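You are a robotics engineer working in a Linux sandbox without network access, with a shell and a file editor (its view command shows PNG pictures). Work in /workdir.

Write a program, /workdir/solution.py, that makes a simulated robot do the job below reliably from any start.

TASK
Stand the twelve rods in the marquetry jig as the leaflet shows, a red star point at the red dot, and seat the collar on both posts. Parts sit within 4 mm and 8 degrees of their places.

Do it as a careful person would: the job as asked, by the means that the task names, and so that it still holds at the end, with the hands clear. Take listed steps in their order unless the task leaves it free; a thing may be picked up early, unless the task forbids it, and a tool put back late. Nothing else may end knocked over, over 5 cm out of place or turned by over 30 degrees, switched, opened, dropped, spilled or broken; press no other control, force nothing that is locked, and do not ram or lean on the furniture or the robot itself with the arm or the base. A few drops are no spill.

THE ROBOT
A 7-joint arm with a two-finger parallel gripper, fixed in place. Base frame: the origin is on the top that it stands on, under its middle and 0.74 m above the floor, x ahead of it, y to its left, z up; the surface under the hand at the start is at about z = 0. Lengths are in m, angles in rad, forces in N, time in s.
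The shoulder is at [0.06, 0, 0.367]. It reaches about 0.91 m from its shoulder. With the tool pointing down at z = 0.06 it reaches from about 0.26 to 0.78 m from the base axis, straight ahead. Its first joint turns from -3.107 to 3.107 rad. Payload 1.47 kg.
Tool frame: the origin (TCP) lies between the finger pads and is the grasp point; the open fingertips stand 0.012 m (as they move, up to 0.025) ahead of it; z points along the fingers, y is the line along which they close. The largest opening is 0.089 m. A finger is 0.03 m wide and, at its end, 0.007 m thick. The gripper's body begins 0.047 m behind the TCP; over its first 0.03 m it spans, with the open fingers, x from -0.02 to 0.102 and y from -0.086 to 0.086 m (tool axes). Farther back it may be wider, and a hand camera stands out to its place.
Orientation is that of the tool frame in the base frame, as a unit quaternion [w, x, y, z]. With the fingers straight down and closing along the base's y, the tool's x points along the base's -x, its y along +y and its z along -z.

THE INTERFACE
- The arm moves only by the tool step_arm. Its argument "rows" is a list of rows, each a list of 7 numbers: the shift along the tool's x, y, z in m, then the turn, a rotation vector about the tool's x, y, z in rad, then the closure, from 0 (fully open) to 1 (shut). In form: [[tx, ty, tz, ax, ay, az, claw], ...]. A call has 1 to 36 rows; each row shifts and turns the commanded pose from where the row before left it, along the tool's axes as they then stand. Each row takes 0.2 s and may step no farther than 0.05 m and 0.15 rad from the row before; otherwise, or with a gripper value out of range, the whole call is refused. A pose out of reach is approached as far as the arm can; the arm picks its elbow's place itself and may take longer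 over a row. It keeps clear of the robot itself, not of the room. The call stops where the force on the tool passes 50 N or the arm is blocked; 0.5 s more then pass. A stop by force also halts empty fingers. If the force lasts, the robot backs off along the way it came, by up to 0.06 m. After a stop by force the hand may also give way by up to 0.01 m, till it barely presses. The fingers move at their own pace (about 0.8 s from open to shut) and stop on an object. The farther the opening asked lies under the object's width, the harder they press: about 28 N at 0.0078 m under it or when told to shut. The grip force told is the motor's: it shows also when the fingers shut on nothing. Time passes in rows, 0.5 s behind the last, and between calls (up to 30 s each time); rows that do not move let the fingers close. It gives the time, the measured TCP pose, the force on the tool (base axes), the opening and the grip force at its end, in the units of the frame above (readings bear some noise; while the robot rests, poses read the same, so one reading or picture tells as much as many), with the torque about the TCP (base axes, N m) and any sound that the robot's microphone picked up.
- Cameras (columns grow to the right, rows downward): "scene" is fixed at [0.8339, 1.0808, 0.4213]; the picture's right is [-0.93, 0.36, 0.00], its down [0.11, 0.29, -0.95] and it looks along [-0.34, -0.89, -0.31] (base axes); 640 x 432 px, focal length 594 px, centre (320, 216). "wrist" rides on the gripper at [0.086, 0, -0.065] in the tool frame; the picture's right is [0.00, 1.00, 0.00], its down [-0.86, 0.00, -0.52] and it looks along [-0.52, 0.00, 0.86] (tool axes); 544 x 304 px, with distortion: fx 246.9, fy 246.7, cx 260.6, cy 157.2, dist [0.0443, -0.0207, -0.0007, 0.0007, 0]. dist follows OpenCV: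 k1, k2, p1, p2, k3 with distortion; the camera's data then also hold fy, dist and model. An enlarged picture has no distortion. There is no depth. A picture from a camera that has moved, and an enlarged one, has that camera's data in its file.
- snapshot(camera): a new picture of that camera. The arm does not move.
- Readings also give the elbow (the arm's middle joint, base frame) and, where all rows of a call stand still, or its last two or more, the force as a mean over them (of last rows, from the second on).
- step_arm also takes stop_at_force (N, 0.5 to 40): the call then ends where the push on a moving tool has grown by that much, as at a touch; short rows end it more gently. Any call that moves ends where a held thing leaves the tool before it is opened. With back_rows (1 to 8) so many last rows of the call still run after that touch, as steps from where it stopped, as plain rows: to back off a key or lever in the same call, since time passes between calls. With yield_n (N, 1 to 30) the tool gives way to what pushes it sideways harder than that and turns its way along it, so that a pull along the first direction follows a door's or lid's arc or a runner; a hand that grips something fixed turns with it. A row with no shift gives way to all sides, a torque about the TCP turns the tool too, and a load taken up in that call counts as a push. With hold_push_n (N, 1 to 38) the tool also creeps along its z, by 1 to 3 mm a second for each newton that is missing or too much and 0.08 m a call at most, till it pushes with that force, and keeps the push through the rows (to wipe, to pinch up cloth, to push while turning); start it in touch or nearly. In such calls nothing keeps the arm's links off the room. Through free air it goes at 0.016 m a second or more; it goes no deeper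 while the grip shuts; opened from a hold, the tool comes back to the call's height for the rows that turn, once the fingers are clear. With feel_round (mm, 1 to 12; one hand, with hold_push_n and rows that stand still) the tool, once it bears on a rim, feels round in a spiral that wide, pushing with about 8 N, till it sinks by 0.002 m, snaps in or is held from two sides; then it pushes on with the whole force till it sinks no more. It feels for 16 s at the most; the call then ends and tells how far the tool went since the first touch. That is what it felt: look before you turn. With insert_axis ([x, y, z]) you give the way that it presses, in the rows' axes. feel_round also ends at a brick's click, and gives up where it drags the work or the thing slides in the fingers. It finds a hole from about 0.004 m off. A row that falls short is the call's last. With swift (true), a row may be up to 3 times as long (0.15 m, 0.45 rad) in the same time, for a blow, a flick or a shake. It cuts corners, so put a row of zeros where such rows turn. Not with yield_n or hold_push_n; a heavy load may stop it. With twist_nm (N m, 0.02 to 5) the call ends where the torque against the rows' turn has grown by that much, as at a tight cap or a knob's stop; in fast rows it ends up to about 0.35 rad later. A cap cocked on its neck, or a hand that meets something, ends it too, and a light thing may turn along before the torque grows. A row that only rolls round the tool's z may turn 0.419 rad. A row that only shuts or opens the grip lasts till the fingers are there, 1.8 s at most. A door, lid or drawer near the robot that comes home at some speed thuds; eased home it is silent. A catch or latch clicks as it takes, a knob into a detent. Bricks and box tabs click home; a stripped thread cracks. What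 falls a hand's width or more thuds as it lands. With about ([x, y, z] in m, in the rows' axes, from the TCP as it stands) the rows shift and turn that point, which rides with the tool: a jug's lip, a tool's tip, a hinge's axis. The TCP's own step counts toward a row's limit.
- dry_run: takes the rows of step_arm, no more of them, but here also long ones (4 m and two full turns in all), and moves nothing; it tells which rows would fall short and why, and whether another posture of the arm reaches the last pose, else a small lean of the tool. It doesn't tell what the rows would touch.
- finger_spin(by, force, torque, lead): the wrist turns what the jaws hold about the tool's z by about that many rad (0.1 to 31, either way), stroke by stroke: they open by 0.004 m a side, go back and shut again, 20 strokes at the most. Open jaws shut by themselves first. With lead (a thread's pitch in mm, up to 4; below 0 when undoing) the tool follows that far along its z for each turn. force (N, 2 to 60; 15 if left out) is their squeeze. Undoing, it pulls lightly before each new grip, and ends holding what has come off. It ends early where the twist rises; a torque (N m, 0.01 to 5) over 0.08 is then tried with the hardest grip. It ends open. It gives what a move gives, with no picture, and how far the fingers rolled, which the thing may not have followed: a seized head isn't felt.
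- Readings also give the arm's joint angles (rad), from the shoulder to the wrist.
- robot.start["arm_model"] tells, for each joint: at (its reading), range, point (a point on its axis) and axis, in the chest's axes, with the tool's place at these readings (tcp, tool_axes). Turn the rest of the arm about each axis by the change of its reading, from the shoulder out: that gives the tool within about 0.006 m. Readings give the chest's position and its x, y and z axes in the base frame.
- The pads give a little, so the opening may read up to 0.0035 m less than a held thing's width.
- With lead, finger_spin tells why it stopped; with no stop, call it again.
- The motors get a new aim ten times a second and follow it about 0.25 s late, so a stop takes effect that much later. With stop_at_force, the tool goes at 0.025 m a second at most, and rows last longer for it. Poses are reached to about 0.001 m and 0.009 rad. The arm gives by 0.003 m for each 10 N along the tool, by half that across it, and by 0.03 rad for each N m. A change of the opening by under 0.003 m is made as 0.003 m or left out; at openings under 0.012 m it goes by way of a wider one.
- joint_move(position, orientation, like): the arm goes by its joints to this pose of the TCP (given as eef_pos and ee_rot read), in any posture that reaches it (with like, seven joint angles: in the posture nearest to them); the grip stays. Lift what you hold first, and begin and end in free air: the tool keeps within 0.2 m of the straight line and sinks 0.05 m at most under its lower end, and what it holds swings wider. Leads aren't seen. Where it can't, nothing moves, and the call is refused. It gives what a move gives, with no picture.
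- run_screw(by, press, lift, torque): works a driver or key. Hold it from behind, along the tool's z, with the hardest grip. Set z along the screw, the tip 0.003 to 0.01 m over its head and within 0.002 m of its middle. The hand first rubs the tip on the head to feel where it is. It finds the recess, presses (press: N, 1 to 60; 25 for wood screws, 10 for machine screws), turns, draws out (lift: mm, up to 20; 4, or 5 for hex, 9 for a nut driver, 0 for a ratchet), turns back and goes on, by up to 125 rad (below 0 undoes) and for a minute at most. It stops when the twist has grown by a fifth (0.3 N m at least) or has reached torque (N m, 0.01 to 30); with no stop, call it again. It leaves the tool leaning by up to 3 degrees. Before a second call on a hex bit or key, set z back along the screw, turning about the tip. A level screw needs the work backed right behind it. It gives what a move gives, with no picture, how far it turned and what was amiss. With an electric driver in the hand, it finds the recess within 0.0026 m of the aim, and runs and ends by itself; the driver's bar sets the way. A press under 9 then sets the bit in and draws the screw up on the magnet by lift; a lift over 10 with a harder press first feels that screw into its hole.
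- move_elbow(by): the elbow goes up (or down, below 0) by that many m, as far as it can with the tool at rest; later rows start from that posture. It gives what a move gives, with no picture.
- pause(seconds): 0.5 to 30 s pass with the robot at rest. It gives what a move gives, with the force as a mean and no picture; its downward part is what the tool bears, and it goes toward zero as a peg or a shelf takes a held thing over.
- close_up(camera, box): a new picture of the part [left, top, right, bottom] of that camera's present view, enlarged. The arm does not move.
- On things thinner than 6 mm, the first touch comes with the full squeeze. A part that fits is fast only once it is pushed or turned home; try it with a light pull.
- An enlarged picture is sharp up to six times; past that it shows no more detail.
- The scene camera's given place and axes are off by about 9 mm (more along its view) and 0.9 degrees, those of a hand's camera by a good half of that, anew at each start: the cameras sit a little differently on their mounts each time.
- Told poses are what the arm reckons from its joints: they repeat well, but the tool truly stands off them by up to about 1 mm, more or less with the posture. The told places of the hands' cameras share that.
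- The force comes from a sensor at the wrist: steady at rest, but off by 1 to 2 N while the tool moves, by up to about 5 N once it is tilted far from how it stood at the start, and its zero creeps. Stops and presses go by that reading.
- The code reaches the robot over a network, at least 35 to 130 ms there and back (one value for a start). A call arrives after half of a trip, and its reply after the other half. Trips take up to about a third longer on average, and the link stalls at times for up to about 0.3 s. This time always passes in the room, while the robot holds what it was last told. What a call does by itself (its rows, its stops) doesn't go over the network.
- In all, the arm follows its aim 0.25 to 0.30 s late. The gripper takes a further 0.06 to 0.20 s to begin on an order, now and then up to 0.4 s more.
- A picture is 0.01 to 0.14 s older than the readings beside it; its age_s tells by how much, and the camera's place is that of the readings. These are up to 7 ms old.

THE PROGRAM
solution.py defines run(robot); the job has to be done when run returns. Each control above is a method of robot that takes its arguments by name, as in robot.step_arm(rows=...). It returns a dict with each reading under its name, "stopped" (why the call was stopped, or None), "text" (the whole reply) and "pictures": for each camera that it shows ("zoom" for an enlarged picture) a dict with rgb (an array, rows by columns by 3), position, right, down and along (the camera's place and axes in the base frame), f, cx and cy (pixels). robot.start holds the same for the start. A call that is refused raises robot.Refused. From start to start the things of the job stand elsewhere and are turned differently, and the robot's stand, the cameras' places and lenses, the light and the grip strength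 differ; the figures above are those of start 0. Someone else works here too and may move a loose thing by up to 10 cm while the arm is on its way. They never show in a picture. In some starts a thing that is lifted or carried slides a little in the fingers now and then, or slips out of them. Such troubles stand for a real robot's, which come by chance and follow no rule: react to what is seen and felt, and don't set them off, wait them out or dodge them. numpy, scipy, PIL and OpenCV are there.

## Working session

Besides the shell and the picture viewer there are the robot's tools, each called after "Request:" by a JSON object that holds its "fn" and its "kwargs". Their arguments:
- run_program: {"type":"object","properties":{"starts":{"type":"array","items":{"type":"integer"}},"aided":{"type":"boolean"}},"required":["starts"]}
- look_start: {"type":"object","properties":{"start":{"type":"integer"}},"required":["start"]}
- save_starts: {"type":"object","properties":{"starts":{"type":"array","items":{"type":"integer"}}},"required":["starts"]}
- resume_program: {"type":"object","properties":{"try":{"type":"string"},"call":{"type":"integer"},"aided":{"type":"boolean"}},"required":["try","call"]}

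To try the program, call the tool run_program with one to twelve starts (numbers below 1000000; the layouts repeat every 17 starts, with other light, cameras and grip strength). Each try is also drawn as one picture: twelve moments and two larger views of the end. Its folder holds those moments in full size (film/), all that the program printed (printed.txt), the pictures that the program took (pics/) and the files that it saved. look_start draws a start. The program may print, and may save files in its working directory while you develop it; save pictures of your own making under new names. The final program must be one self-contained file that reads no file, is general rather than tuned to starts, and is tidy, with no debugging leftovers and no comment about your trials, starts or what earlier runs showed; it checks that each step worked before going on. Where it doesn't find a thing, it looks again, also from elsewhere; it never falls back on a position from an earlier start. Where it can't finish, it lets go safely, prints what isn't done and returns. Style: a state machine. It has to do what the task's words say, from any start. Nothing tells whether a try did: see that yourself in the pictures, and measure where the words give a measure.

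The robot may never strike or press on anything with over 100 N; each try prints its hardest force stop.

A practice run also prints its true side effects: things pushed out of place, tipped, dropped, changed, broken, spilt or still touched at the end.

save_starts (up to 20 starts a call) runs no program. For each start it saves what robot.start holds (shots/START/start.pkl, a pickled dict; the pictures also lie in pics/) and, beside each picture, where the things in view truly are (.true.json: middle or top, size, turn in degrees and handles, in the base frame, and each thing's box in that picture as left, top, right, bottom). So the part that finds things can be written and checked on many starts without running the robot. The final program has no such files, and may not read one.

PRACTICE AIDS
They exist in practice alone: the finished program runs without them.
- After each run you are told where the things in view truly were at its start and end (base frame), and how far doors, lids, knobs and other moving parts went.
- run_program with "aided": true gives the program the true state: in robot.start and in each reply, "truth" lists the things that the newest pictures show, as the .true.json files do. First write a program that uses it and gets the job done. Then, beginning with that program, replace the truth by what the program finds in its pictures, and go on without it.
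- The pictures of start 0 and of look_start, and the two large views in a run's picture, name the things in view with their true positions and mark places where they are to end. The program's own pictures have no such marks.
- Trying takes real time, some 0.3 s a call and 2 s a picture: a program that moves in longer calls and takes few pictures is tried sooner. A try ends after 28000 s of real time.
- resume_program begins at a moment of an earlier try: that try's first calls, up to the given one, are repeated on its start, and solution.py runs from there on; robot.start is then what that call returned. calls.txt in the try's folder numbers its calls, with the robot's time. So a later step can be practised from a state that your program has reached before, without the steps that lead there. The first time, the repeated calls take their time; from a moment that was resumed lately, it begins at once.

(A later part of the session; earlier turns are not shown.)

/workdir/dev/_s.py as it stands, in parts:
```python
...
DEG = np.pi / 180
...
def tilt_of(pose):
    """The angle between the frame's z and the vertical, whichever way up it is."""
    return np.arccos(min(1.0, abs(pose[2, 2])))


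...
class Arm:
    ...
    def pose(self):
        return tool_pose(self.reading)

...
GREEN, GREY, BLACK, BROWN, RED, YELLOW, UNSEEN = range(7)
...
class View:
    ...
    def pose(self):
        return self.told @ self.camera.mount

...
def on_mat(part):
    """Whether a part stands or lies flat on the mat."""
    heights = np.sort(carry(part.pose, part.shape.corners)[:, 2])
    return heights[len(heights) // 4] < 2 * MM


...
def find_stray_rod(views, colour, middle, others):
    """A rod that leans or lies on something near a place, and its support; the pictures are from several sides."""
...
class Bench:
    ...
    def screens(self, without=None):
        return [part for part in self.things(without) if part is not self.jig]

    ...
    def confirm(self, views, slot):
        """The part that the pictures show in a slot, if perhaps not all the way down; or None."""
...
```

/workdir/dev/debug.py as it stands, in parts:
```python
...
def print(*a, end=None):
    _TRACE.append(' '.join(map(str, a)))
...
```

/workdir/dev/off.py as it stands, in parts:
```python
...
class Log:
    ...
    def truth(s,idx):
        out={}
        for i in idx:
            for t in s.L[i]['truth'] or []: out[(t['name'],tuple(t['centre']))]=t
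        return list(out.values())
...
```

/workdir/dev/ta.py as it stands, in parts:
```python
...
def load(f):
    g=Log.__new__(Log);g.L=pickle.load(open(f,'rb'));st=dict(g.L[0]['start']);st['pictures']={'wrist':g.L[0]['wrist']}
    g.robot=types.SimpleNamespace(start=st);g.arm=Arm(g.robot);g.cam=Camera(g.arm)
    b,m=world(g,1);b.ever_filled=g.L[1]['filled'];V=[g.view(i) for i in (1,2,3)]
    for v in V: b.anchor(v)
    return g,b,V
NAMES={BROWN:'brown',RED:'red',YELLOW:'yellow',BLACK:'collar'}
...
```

```bash
cd /workdir/dev && cat > t8.py <<'E'
from ta import *
import _s
om=_s.measure
def run_case(f,colour,keep):
    g,b,V=load(f'cases/{f}.pkl');b.loose=[p for p in b.loose if on_mat(p)]
    if not keep: b.seated={s:p for s in b.ever_filled if (p:=b.confirm(V,s))}
    print(f,'seated',sorted(b.seated),[(t['centre'],t['tilt']) for t in g.truth((1,2,3)) if NAMES[colour] in t['name'] and abs(t['centre'][2]-0.037)>0.003 and np.hypot(*(np.array(t['centre'][:2])-b.jig.pose[:2,3]))<0.12])
    def spy(v,s,p,*a,**k):
        r=om(v,s,p,*a,**k);print('   ',r[0][:3,3],'%.0f sup %.2f'%(tilt_of(r[0])/DEG,r[1]),end=';');return r
    _s.measure=spy
    p,s=find_stray_rod(V,colour,b.jig.pose[:2,3],b.screens());print('\n ->',p and p.pose[:3,3],s)
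    _s.measure=om
for keep in (0,1):
    run_case('039_start32_222',YELLOW,keep);run_case('039_start32_99',RED,keep)
run_case('028_start0_106',BROWN,0)
E
python3 t8.py | cut -c1-420
```

```text
039_start32_222 seated [0, 1, 5, 9, 10] [([0.494, -0.199, 0.087], 0)]
    [ 0.533 -0.158  0.028] 22 sup 0.39;    [ 0.533 -0.159  0.029] 23 sup 0.36;    [ 0.532 -0.159  0.03 ] 25 sup 0.38;    [ 0.533 -0.158  0.029] 23 sup 0.33;    [ 0.533 -0.16   0.028] 21 sup 0.25;    [ 0.533 -0.162  0.029] 19 sup 0.26;    [ 0.533 -0.158  0.029] 24 sup 0.32;    [ 0.533 -0.157  0.028] 22 sup 0.28;    [ 0.532 -0.16   0.028] 21 sup 0.36;    [ 0.533 -0.161  0.03 ] 21 sup 0.39;    [ 0.534 -0.161  0.029] 21 
 -> [ 0.533 -0.161  0.03 ] 0.3879781420765027
039_start32_99 seated [2, 3, 4, 5, 6] [([0.491, -0.167, 0.07], 57)]
    [ 0.505 -0.209 -0.018] 53 sup 0.32;    [ 0.498 -0.209 -0.003] 42 sup 0.33;    [ 0.505 -0.208 -0.015] 51 sup 0.29;    [ 0.506 -0.207 -0.016] 47 sup 0.29;    [ 0.505 -0.208 -0.016] 59 sup 0.24;    [ 0.507 -0.211 -0.021] 47 sup 0.32;    [ 0.505 -0.208 -0.015] 50 sup 0.27;    [ 0.505 -0.204 -0.01 ] 46 sup 0.33;    [ 0.506 -0.207 -0.014] 47 sup 0.32;    [ 0.492 -0.211  0.006] 62 sup 0.48;    [ 0.506 -0.211 -0.022] 66 
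 -> [ 0.492 -0.211  0.006] 0.48148148148148145
039_start32_222 seated [0, 1, 2, 3, 4, 5, 6, 7, 8, 9, 10] [([0.494, -0.199, 0.087], 0)]
    [ 0.532 -0.165  0.034] 11 sup 0.65;    [ 0.532 -0.164  0.032] 85 sup 0.56;    [ 0.533 -0.165  0.032] 85 sup 0.58;    [ 0.533 -0.165  0.033] 86 sup 0.57;    [ 0.533 -0.165  0.032] 85 sup 0.57;    [ 0.534 -0.166  0.032] 87 sup 0.63;    [ 0.533 -0.165  0.034] 88 sup 0.61;    [ 0.533 -0.164  0.032] 19 sup 0.26;    [ 0.532 -0.164  0.034] 17 sup 0.60;    [ 0.533 -0.166  0.032] 10 sup 0.55;    [ 0.534 -0.167  0.031] 89 
 -> [ 0.532 -0.165  0.034] 0.6530612244897959
039_start32_99 seated [0, 1, 2, 3, 4, 5, 6] [([0.491, -0.167, 0.07], 57)]
    [ 0.506 -0.209 -0.019] 51 sup 0.28;    [ 0.505 -0.208 -0.014] 47 sup 0.36;    [ 0.505 -0.207 -0.017] 90 sup 0.34;    [ 0.505 -0.21  -0.021] 51 sup 0.29;    [ 0.491 -0.211  0.004] 59 sup 0.55;    [ 0.504 -0.206 -0.015] 89 sup 0.27;    [ 0.507 -0.207 -0.018] 53 sup 0.31;    [ 0.506 -0.207 -0.014] 46 sup 0.32;    [ 0.505 -0.205 -0.016] 60 sup 0.35;    [ 0.505 -0.207 -0.017] 89 sup 0.37;    [ 0.506 -0.207 -0.021] 60 
 -> [ 0.491 -0.211  0.004] 0.0
028_start0_106 seated [0, 1, 2] [([0.49, 0.154, 0.024], 90)]
    [0.489 0.155 0.028] 90 sup 0.44;    [0.489 0.155 0.028] 90 sup 0.45;    [0.489 0.155 0.028] 89 sup 0.38;    [0.49  0.155 0.027] 89 sup 0.45;    [0.489 0.155 0.028] 89 sup 0.41;    [0.489 0.155 0.028] 89 sup 0.37;    [0.489 0.155 0.027] 89 sup 0.43;    [0.489 0.155 0.028] 89 sup 0.42;    [0.489 0.155 0.028] 89 sup 0.39;    [0.489 0.155 0.027] 90 sup 0.43;    [0.489 0.155 0.028] 90 sup 0.40;    [0.489 0.155 0.028] 
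 -> [0.489 0.155 0.028] 0.445578231292517
```

```bash
cd /workdir && ls && cat dev/mk.sh && wc -l src/*
```

```text
dev
pics
runs
shots
solution.py
src
src_015
start0
cd /workdir
if [ "$1" = clean ]; then cat src/*.py > solution.py; else cat src/*.py dev/hooks.py dev/debug.py > solution.py; fi
python3 -c "import time;t=time.time();import solution;print('import ok',round(time.time()-t,1))"
  103 src/10_base.py
  143 src/20_shapes.py
  144 src/30_arm.py
  119 src/40_views.py
  223 src/50_finders.py
  192 src/55_rods.py
  183 src/60_planner.py
  176 src/65_grips.py
  186 src/70_bench.py
  549 src/80_job.py
 2018 total
```

```bash
cd /workdir && cat src/80_job.py
```

```text
# ---------------------------------------------------------------- the job

MOST_MOVES, MOST_SETBACKS, MOST_CATCHES, MOST_NUDGES = 60, 25, 10, 4
DRAG = 0.06
CLEAR_OF_POLE = 85 * DEG


class Job:
    """The state machine: each state is a method that returns the next state."""

    def __init__(self, robot):
        self.arm = Arm(robot)
        self.kinematics = self.arm.kinematics
        self.camera, self.pilot = Camera(self.arm), Pilot(self.arm)
        self.bench = self.move = None
        self.overview, self.correction = [], np.eye(4)
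        self.moves = self.nudges = self.setbacks = 0
        self.laden = self.searched = False
        self.examined = True

    def run(self):
        state = self.survey
        while state is not None:
            try:
                state = state()
            except (Trouble, self.arm.robot.Refused) as trouble:
                print(f"Setback: {trouble}.")
                self.setbacks += 1
                if state == self.finish:
                    return
                state = self.recover if self.setbacks < MOST_SETBACKS else self.finish

    def note(self, *things):
        pass

    # -- looking

    def look_round(self, position, rolls, surroundings):
        """Pictures all round from one place, the wrist turning under it."""
        views, side = [], np.sign(self.arm.posture[6]) or 1
        for roll in rolls:
            pose = hand_down(position, self.kinematics.azimuth(position) - side * roll)
            if self.pilot.has_room(pose, surroundings):
                self.pilot.travel(pose, surroundings)
                views.append(self.camera.look())
        return views

    def look_at(self, points, distance, roll, pitch=0.0):
        """A picture of the points from about that distance, with about that roll of the wrist."""
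        middle, surroundings = points.mean(0), self.bench.surroundings()
        for farther, turn, lean in product((0, 0.05, 0.12), (0, 0.5, -0.5, 1.2, -1.2), (pitch, 0.4, -0.3)):
            pose = hand_down(middle, self.kinematics.azimuth(middle) - roll - turn, lean)
            pose = pose @ frame(-carry(self.camera.on_tool, np.array([[0, 0, distance + farther]]))[0])
            if self.pilot.has_room(pose, surroundings):
                self.pilot.travel(pose, surroundings)
                return self.camera.look(points)
        raise Trouble("there is no place to look from")

    def look_close(self, part, margin):
        return self.camera.look(carry(part.pose, part.shape.corners + margin * np.sign(part.shape.corners)))

    def look_at_jig(self, held=()):
        """A picture of the jig from where the hand is, which also tells how far off the told poses are there."""
        view = self.camera.look(carry(self.bench.jig.pose, np.vstack([JIG.corners, level(hexagon(50), 62)])))
        self.correction = self.bench.anchor(view, held)
        return view

    # -- states that find things

    def survey(self):
        """Find the mat, the jig and the leaflet from high above the table."""
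        self.arm.slide(raised(self.arm.pose, max(0, 0.4 - self.arm.pose[2, 3])), step=0.04)
        start = np.array(self.arm.robot.start["eef_pos"]) + 0.05 * min(self.setbacks, 1) * heading(2 * self.setbacks)
        above = self.kinematics.spot(self.kinematics.radius(start), min(self.kinematics.azimuth(start), CLEAR_OF_POLE), 0.52)
        views = self.overview = self.look_round(above, np.array([2.4, 0.8, -0.8, -2.4]) + 0.3 * np.sin(self.setbacks),
                                                Surroundings(self.kinematics, [Part(STAND, BLACK, np.eye(4))]))
        if len(views) < 3:
            raise Trouble("there is no room to look round")
        self.camera.learn_light(views)
        jig, jig_score = search_table(views, JIG_MARKS, (0.2, 0), 0.7, 6 * MM, np.arange(0, 180, 5) * DEG)
        leaflet, leaflet_score = search_table(views, LEAFLET_MARKS, jig[:2, 3], 0.6, 8 * MM, np.arange(0, 360, 3) * DEG)
        self.note("scores", round(float(jig_score), 2), round(float(leaflet_score), 2))
        if min(jig_score, leaflet_score) < 0.5:
            raise Trouble("the jig and the leaflet are not both in view")
        self.bench = Bench(self.kinematics, find_mat(views, jig), jig, leaflet)
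        return self.calibrate

    def calibrate(self):
        """Measure the jig and the camera's mount."""
        jig, side = self.bench.jig, np.sign(self.arm.posture[6]) or 1
        views = [self.look_at(carry(jig.pose, 1.15 * JIG.corners), distance, side * roll, pitch * DEG)
                 for roll, distance, pitch in ((2.4, 0.42, -12), (1.6, 0.2, 0), (0.5, 0.36, 15), (-0.3, 0.2, 0),
                                               (-1.4, 0.3, 0), (-2.4, 0.2, 0))]
        pose, mount, support = calibrate(views, jig.pose)
        self.note("support", round(support, 2))
        if support < 0.6:
            raise Trouble("the jig's edges do not fit the pictures")
        self.camera.mount = mount
        jig.pose = face_the_dot(views, pose)
        return self.take_stock

    def take_stock(self):
        """Map the mat and find the loose parts from above the jig."""
        bench = self.bench
        views = self.overview + self.look_round(bench.jig.pose[:3, 3] + 0.4 * UP, (2.5, 1.25, 0, -1.25, -2.5),
                                                bench.surroundings())
        bench.mat = find_mat(views, bench.jig.pose)
        bench.leaflet.pose, _ = search_table(views, LEAFLET_MARKS, bench.leaflet.pose[:2, 3], 0.03, 3 * MM,
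                                             yaw_of(bench.leaflet.pose) + np.arange(-4, 5) * DEG)
        bench.map_spots(views)
        bench.review(views)
        self.overview = []
        return self.choose

    def glance(self):
        """Look for a missing part around the hand."""
        around = carry(flat(*self.arm.pose[:2, 3]), level(hexagon(220), 0))
        side = np.sign(self.arm.posture[6]) or 1
        self.bench.review([self.look_at(around, 0.33, side * roll) for roll in (1.3, -1.3)])
        self.examined = self.examined and self.bench.complete()
        return self.choose

    def search(self):
        """Look for missing parts from ever other places."""
        bench, self.searched = self.bench, True
        for place in np.array([(0, 0, 0.4), (0.25, 0.1, 0.3), (-0.25, 0.1, 0.3), (0, 0.22, 0.25)]):
            position = carry(bench.jig.pose, place[None])[0] + 0.03 * heading(2 * self.moves)
            position = self.kinematics.spot(np.clip(self.kinematics.radius(position), 0.3, 0.55),
                                            min(self.kinematics.azimuth(position), CLEAR_OF_POLE), position[2])
            views = self.look_round(position, (2.5, 1.25, 0, -1.25, -2.5), bench.surroundings())
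            if views:
                bench.review(views)
            if bench.complete():
                return self.choose
        return self.inspect if self.move else self.choose

    def look_from_three_sides(self, points):
        side = np.sign(self.arm.posture[6]) or 1
        return [self.look_at(points, 0.27, side * roll) for roll in (2.1, 0, -2.1)]

    def examine(self):
        """See what really is in and on the jig."""
        bench = self.bench
        points = np.vstack([(1.1 if bench.complete() else 1.35) * JIG.corners, level(hexagon(50), 80)])
        views = self.look_from_three_sides(carry(bench.jig.pose, points))
        for view in views:
            bench.anchor(view)
        bench.audit(views)
        bench.watch_reds(views[-1])
        self.examined = True
        return self.choose

    def inspect(self):
        """Find out how a part lies that does not look as it should."""
        place = self.move.part.pose[:2, 3]
        views = self.look_from_three_sides(carry(flat(*place), prism(hexagon(70), 0, 70)))
        self.bench.seek_stray(views, place)
        self.bench.review(views)
        return self.choose

    # -- choosing a move

    def choose(self):
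        """Plan the next move toward filling the next slot."""
        bench = self.bench
        slot, strays = bench.next_slot(), bench.strays()
        if not self.examined:
            return self.examine
        if not (bench.complete() or strays or self.searched):
            return self.search
        if bench.adrift and not strays and self.nudges < MOST_NUDGES:
            return self.nudge
        self.moves += 1
        if self.moves > MOST_MOVES:
            return self.finish
        if bench.proud() and not strays:
            return self.press
        if slot is None:
            return self.finish
        parts = strays or sorted((part for part in bench.loose if part.colour == SLOTS[slot][0]),
                                 key=lambda part: apart(part.pose, bench.jig.pose))
        self.move = (not strays and self.straight_move(parts, slot) or self.staging_move(parts)
                     or self.dragging_move(parts) or self.clearing_move(parts))
        self.searched = False
        if self.move is None:
            self.setbacks += MOST_SETBACKS // 4
            bench.loose = [part for part in bench.loose if part not in parts]
            raise Trouble(f"no {COLOUR_NAMES[SLOTS[slot][0]]} is in sight and within reach")
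        return self.approach

    def mat_goals(self, part, stances, away_from=None):
        return np.array([flat(*place[:2], yaw * DEG) @ stance for place in self.bench.free_places(part, 3, away_from)
                         for yaw in range(0, 360, 30) for stance in stances])

    def straight_move(self, parts, slot):
        """A move that takes one of the parts straight to the slot."""
        goals = self.bench.home(slot) @ (COLLAR_TURNS if slot == COLLAR_SLOT else ROD_TURNS)
        for part in parts:
            surroundings = self.bench.surroundings(part)
            for grip in TOP_GRIPS if part.shape is ROD else [TAB_GRIP]:
                move = best_move(surroundings, part, grip, slot, goals)
                if move:
                    return move
        return None

    def staging_move(self, parts, away_from=None):
        """A move that puts one of the parts upright where it is easy to take."""
        for part in parts:
            grips, stances = ([*SIDE_GRIPS, LYING_GRIP], STANDING) if part.shape is ROD else ([TAB_GRIP, RING_GRIP], LEVEL_WAY)
            surroundings, goals = self.bench.surroundings(part), self.mat_goals(part, stances, away_from)
            move = easiest(best_move(surroundings, part, grip, None, goals) for grip in grips)
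            if move:
                return move
        return self.laying_move([part for part in parts if part.shape is ROD], away_from)

    def laying_move(self, rods, away_from):
        """A move that lays one of the rods where it can be stood up."""
        for rod in rods:
            surroundings, stands = self.bench.surroundings(rod), self.mat_goals(rod, STANDING)
            goals = self.mat_goals(rod, RECLINING, away_from)
            while len(goals) and (move := easiest(best_move(surroundings, rod, grip, None, goals)
                                                  for grip in END_GRIPS + SIDE_GRIPS)):
                if best_move(surroundings, Part(ROD, rod.colour, move.goal), LYING_GRIP, None, stands):
                    return move
                goals = goals[np.linalg.norm(goals[:, :3, 3] - move.goal[:3, 3], axis=1) > 0.01]
        return None

    def dragging_move(self, parts):
        """A move that draws one of the lying rods some way toward a roomy place."""
        bench = self.bench
        for rod in parts:
            if rod.shape is not ROD or upright(rod) or apart(rod.pose, bench.jig.pose) < 0.06:
                continue
            surroundings, skin, place = bench.surroundings(rod), carry(rod.pose, ROD.skin), bench.free_places(rod, 1)[0]
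            least = min(3 * MM, surroundings.load_room(skin) - 1 * MM)
            ways = sorted((DRAG * heading(angle) for angle in np.arange(0, 360, 20) * DEG),
                          key=lambda way: way @ (rod.pose[:3, 3] - place))
            for way in ways[:10]:
                rooms = [surroundings.load_room(skin + share * way) for share in np.arange(1, 7) / 6]
                if min(rooms) > least and rooms[-1] > 4 * MM and (
                        move := best_move(surroundings, rod, touch_grip(rod), None, frame(way)[None] @ rod.pose)):
                    return move
        return None

    def clearing_move(self, parts):
        """A move that takes a neighbour away from a part that the hand cannot get at."""
        bench = self.bench
        others = bench.loose + ([] if all(map(on_mat, parts)) else list(bench.seated.values()))
        for part, other in sorted(product(parts, others), key=lambda pair: apart(pair[0].pose, pair[1].pose)):
            move = other not in parts and apart(part.pose, other.pose) < 0.25 and self.staging_move([other], part)
            if move:
                bench.unseat(other)
                return move
        return None

    # -- states that move a part

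    def sight(self, part):
        """Measure a loose part from where the hand is; tell whether it is still where it was."""
        bench, before = self.bench, part.pose
        view = self.look_close(part, 0.02)
        bench.review([view])
        if part not in bench.loose:
            return False
        freedom = LEVEL if on_mat(part) else 0.4 + 0.6 * LEVEL
        part.pose, support = measure([view], part.shape, part.pose, freedom * np.repeat([3 * MM, 5 * DEG], 3),
                                     (4, 2, 1, 0.7) if part.shape is COLLAR else (1.5, 1, 0.7), bench.things(part))
        self.note("sight", part, support)
        if support < 0.4:
            bench.loose.remove(part)
            bench.shunned.append(self.move.pick)
            return False
        return apart(part.pose, before) < 8 * MM and np.linalg.norm(turn_of(inverse(before) @ part.pose)) < 20 * DEG

    def approach(self):
        """Bring the open fingers over the part, measuring it on the way."""
        arm, move = self.arm, self.move
        arm.set_gap(move.grip.opening)
        self.pilot.travel(way_out(move.pick, ENTRY), self.bench.surroundings())
        if not self.sight(move.part):
            return self.choose if move.part in self.bench.loose else self.inspect
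        top = carry(move.part.pose, move.part.shape.corners)[:, 2].max()
        if not arm.slide(way_out(move.pick, top + 0.012 - lowest(move.pick, boxes_of(arm.gap))), force=8):
            raise self.mishap("the hand met something", move.pick)
        if not self.sight(move.part):
            arm.slide(way_out(move.pick, ENTRY))
            return self.choose if move.part in self.bench.loose else self.inspect
        return self.take if move.grip.width else self.drag

    def touch(self, pose):
        """Set the fingertips on what lies at about that pose, and bear on it lightly."""
        arm = self.arm
        if not arm.slide(raised(pose, 4 * MM), step=5 * MM, force=5) or arm.slide(raised(pose, -4 * MM), 1 * MM, 3):
            raise self.mishap("the fingertips did not land on the rod", pose)
        arm.slide(raised(arm.aim, -1.3 * MM))

    def drag(self):
        """Draw a lying rod along under the shut fingertips."""
        arm, move = self.arm, self.move
        self.touch(move.pick)
        way = (move.release - move.pick)[:3, 3]
        arm.slide(frame(way / np.linalg.norm(way) * DRAG) @ arm.aim, step=5 * MM, force=10)
        self.note("dragged", arm.force)
        arm.slide(way_out(arm.aim, ENTRY))
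        self.lose_sight()
        return self.glance

    def mishap(self, words, pose):
        self.bench.shunned.append(pose)
        return Trouble(words)

    def lose_sight(self):
        """Forget where the part lay; if that was on the jig, the jig needs another look."""
        self.bench.loose.remove(self.move.part)
        self.examined = self.examined and on_mat(self.move.part)

    def holds(self):
        return -4 * MM < self.arm.gap - self.move.grip.width < 2 * MM

    def carry_height(self, pose):
        """How far above that pose the part is carried."""
        shape = self.move.part.shape
        return max(0.03, CARRY + (0.025 if shape is COLLAR else 0) - carry(pose, shape.corners)[:, 2].min())

    def take(self):
        """Grip the part, see how it sits in the fingers and lift it."""
        arm, move, part = self.arm, self.move, self.move.part
        pick = move.pick
        if not arm.slide(pick, step=5 * MM, force=5):
            raise self.mishap("the fingers met something", pick)
        arm.set_gap(move.grip.width - 10 * MM)
        if not self.holds():
            raise self.mishap("the grip missed", pick)
        if move.slot is not None:
            view = self.look_close(part, 0.012)
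            spread = np.array([2 * MM, 0.7 * MM, 0.4 * MM, 0.4 * DEG, 0.3 * DEG, 1 * DEG])
            pose, support = measure([view], part.shape, view.tool @ inverse(move.grasp), spread, (2.5, 1.5, 1, 0.7),
                                    axes=pad_axes(view.tool))
            self.note("grasp", pose, support)
            if support < 0.4:
                raise self.mishap("the part does not sit in the fingers as it should", pick)
            move.grasp = inverse(pose) @ view.tool
        self.lose_sight()
        self.laden, self.nudges = True, 0
        arm.slide(way_out(arm.aim, self.carry_height(part.pose)))
        return self.bring

    def has_slid(self):
        """Look whether the part has moved in the fingers, and if so take note of how it sits now."""
        move, part = self.move, self.move.part
        part.pose = self.arm.pose @ inverse(move.grasp)
        view = self.look_close(part, 0.012)
        axes = pad_axes(view.tool @ frame(0.018 * UP))
        poses = variants(part.pose, axes, (0, 0, np.arange(-24, 9) * 0.5 * MM, 0, np.arange(-20, 21) * 0.25 * DEG, 0))
        scores = edge_scores([view], part.shape, poses)
        shifts = np.linalg.norm(carry(poses, part.shape.corners) - carry(part.pose, part.shape.corners), axis=2).max(1)
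        gain = scores.max() - scores[shifts < 1 * MM].max()
        self.note("slid", poses[scores.argmax()], gain, shifts[scores.argmax()], scores.max())
        if gain < 0.05:
            return False
        spread = np.array([0.5 * MM, 0.5 * MM, 0.5 * MM, 0.5 * DEG, 0.3 * DEG, 0.5 * DEG])
        part.pose, _ = measure([view], part.shape, poses[scores.argmax()], spread, (1.5, 1, 0.7), axes=axes)
        move.grasp = inverse(part.pose) @ view.tool
        return True

    def reroute(self):
        """Find a place on the mat for the part as it now sits in the fingers."""
        move, part = self.move, self.move.part
        part.pose = self.arm.pose @ inverse(move.grasp)
        for stances in (STANDING, RECLINING) if part.shape is ROD else (LEVEL_WAY,):
            found = best_delivery(self.bench.surroundings(), part, move.grip, None, [move.grasp], [0],
                                  self.mat_goals(part, stances))
            if found:
                self.move = found
                return self.bring
        raise Trouble("there is no place for the part")

    def check_hold(self):
        if not self.holds():
            raise Trouble("the part slipped out")

    def bring(self):
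        """Carry the part to above its goal."""
        move = self.move
        self.check_hold()
        load = carry(inverse(move.grasp), move.part.shape.corners)
        self.pilot.travel(raised(move.goal @ move.grasp, self.carry_height(move.goal)), self.bench.surroundings(), load)
        self.check_hold()
        if move.slot is None:
            return self.set_down
        if not self.has_slid():
            return self.insert
        return self.reroute if move.part.shape is ROD else self.bring

    def lower(self, height, step, force=None):
        """Move the part straight to a height above its goal; tell how far short of that it stopped."""
        pose = raised(self.move.goal @ self.move.grasp, height)
        if self.move.slot is not None:
            pose = inverse(self.correction) @ pose
        self.arm.slide(pose, step, force)
        self.check_hold()
        return self.arm.pose[2, 3] - pose[2, 3]

    def set_down(self):
        """Lower the part until it touches the mat."""
        self.lower(14 * MM, 0.015, 10)
        short = self.lower(0, 2 * MM, 4)
        self.note("set down", round(short * 1e3, 1))
        if short > 14 * MM:
            raise self.mishap("something is in the way on the mat", self.move.release)
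        self.move.part.pose = self.move.goal
        self.bench.loose.append(self.move.part)
        self.let_go()
        return self.choose

    def work_in(self, height, stride, catch):
        """Lower the part in strides; where it catches, back off and try a little to the side that it is pushed to.

        Tell how far short of its goal it stays.
        """
        move, catches = self.move, 0
        short = self.lower(height, 3 * MM, 10)
        rest = self.arm.force
        while height > move.lift and catches < MOST_CATCHES:
            push = self.arm.force - rest
            if push[2] > catch:
                self.note("caught", round((height + short) * 1e3, 1), push.round(1))
                catches += 1
                self.lower(height + short + 1.5 * MM, 4 * MM)
                move.goal = frame(0.8 * MM * heading(np.arctan2(push[1], push[0]))) @ move.goal
                height += short - stride * (0.5 + 0.1 * catches)
            else:
                height -= stride
            height = max(height, move.lift)
            short = self.lower(height, 2.5 * MM, 25)
        self.note("inserted", catches, round((height - move.lift + short) * 1e3, 1), (self.arm.force - rest).round(1))
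        return height + short - move.lift

    def insert(self):
        """Line the part up just above its slot and lower it into the jig."""
        move, part = self.move, self.move.part
        rim = ROD_TOPS - carry(move.goal, part.shape.corners)[:, 2].min()
        self.lower(rim + 8 * MM, 0.015, 10)
        part.pose = self.arm.pose @ inverse(move.grasp)
        self.look_at_jig([part])
        if self.has_slid():
            self.lower(self.carry_height(move.goal), 0.015)
            return self.reroute if part.shape is ROD else self.bring
        short = self.work_in(rim + 2 * MM, *((4 * MM, 2.5) if part.shape is ROD else (2 * MM, 1.0)))
        if short > 9 * MM:
            self.lower(self.carry_height(move.goal), 0.01)
            self.examined = False
            raise self.mishap("the part does not go in", move.release)
        self.bench.seated[move.slot] = self.bench.at_home(move.slot)
        self.let_go()
        return self.check

    def let_go(self):
        arm, self.laden = self.arm, False
        arm.set_gap(self.move.grip.width + RELEASE_PLAY)
        start = arm.aim
        arm.slide(way_out(start, 0.015), step=5 * MM)
        arm.slide(way_out(start, ENTRY - self.move.lift))

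    def check(self):
        """See that the part sits in its slot; look closer if in doubt, and before and after the collar."""
        bench = self.bench
        view = self.look_at_jig()
        bench.watch_reds(view)
        if bench.next_slot() in (COLLAR_SLOT, None) or not bench.confirm([view], self.move.slot):
            self.examined = False
        return self.choose

    def nudge(self):
        """Draw a red rod back into its corner, with an edge of the shut fingertips on its top."""
        arm, bench = self.arm, self.bench
        slot, seen = next(iter(bench.adrift.items()))
        self.nudges += 1
        on_rod = [hand_down((-12 * MM, 0, ROD_LENGTH / 2), yaw, side * 6 * DEG) @ frame((side * 15 * MM, 0, -tip_ahead(0)))
                  for yaw, side in ((0, 1), (np.pi, -1))]
        touch = max(on_rod, key=lambda pose: self.pilot.has_room(raised(seen @ pose, ENTRY), bench.surroundings()))
        arm.set_gap(0)
        self.pilot.travel(raised(seen @ touch, ENTRY), bench.surroundings())
        self.look_at_jig()
        pose = inverse(self.correction) @ seen @ touch
        self.touch(pose)
        arm.slide(frame((bench.home(slot) @ frame((1 * MM, 0, 0)) - seen)[:3, 3]) @ arm.aim, step=1 * MM)
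        self.note("drawn", slot, ((inverse(bench.home(slot)) @ seen)[:2, 3] * 1e3).round(1), arm.force)
        arm.slide(raised(arm.aim, 3 * MM), step=1 * MM)
        arm.slide(raised(pose, ENTRY))
        bench.watch_reds(self.look_at_jig())
        return self.choose

    def press(self):
        """Push a part that stands proud home with the shut fingers, and feel whether it went."""
        arm, bench = self.arm, self.bench
        slot = bench.proud()[0]
        home, spots = bench.home(slot), [(0, 0, 25)] if slot != COLLAR_SLOT else [(-70, 0, 12.5), (70, 0, 12.5)]
        yaws = yaw_of(home) + np.pi * (np.array([0, 1]) + 0.5 * (slot == COLLAR_SLOT))
        arm.set_gap(0)
        for spot in sorted(np.array(spots) * MM, key=lambda spot: -carry(bench.seated[slot].pose, spot[None])[0, 2]):
            poses = [hand_down(carry(home, spot[None])[0] + tip_ahead(0) * UP, yaw) for yaw in yaws]
            pose = max(poses, key=lambda pose: self.pilot.has_room(raised(pose, ENTRY), bench.surroundings()))
            self.pilot.travel(raised(pose, ENTRY), bench.surroundings())
            self.look_at_jig()
            pose = inverse(self.correction) @ pose
            arm.slide(raised(pose, 0.03), force=10)
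            arm.slide(pose, step=3 * MM, force=20)
            self.examined = self.examined and arm.pose[2, 3] - pose[2, 3] < 2.5 * MM
            arm.slide(raised(pose, ENTRY))
        bench.seated[slot] = bench.at_home(slot)
        return self.choose

    # -- getting out of trouble, and the end

    def recover(self):
        """Put down what is still held, draw the hand up and look at things anew."""
        arm, bench = self.arm, self.bench
        if bench is None or bench.spots is None:
            return self.survey
        if self.laden and self.holds():
            arm.slide(raised(arm.aim, max(0, self.carry_height(arm.pose @ inverse(self.move.grasp)) - 0.03)), force=15)
            return self.reroute
        if self.laden:
            self.move.part.pose = arm.pose @ inverse(self.move.grasp)
        self.laden = self.searched = False
        if self.move:
            arm.set_gap(max(arm.gap + RELEASE_PLAY, self.move.grip.opening) if arm.gap < self.move.grip.opening - MM
                        else arm.gap)
        arm.slide(way_out(arm.aim, max(0, 0.16 - arm.pose[2, 3])), step=0.01)
        if apart(arm.pose, bench.jig.pose) < 0.2:
            self.examined = False
        return self.glance

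    def finish(self):
        """Leave the hand empty and clear of the work, and say what is not done."""
        arm, bench = self.arm, self.bench
        undone = [slot for slot in range(len(SLOTS)) if not bench or slot not in bench.seated or slot in bench.proud()]
        print("Not done: " + ", ".join(f"{COLOUR_NAMES[SLOTS[slot][0]]} (step {slot + 1})" for slot in undone) + "."
              if undone else "Done: twelve rods stand in the jig and the collar is seated.")
        if self.laden and self.holds():
            bottom = carry(arm.pose @ inverse(self.move.grasp), self.move.part.shape.corners)[:, 2].min()
            arm.slide(raised(arm.aim, -bottom), step=4 * MM, force=4)
            self.let_go()
        arm.slide(way_out(arm.aim, max(0, 0.2 - arm.pose[2, 3])), force=10)


def run(robot):
    Job(robot).run()
```

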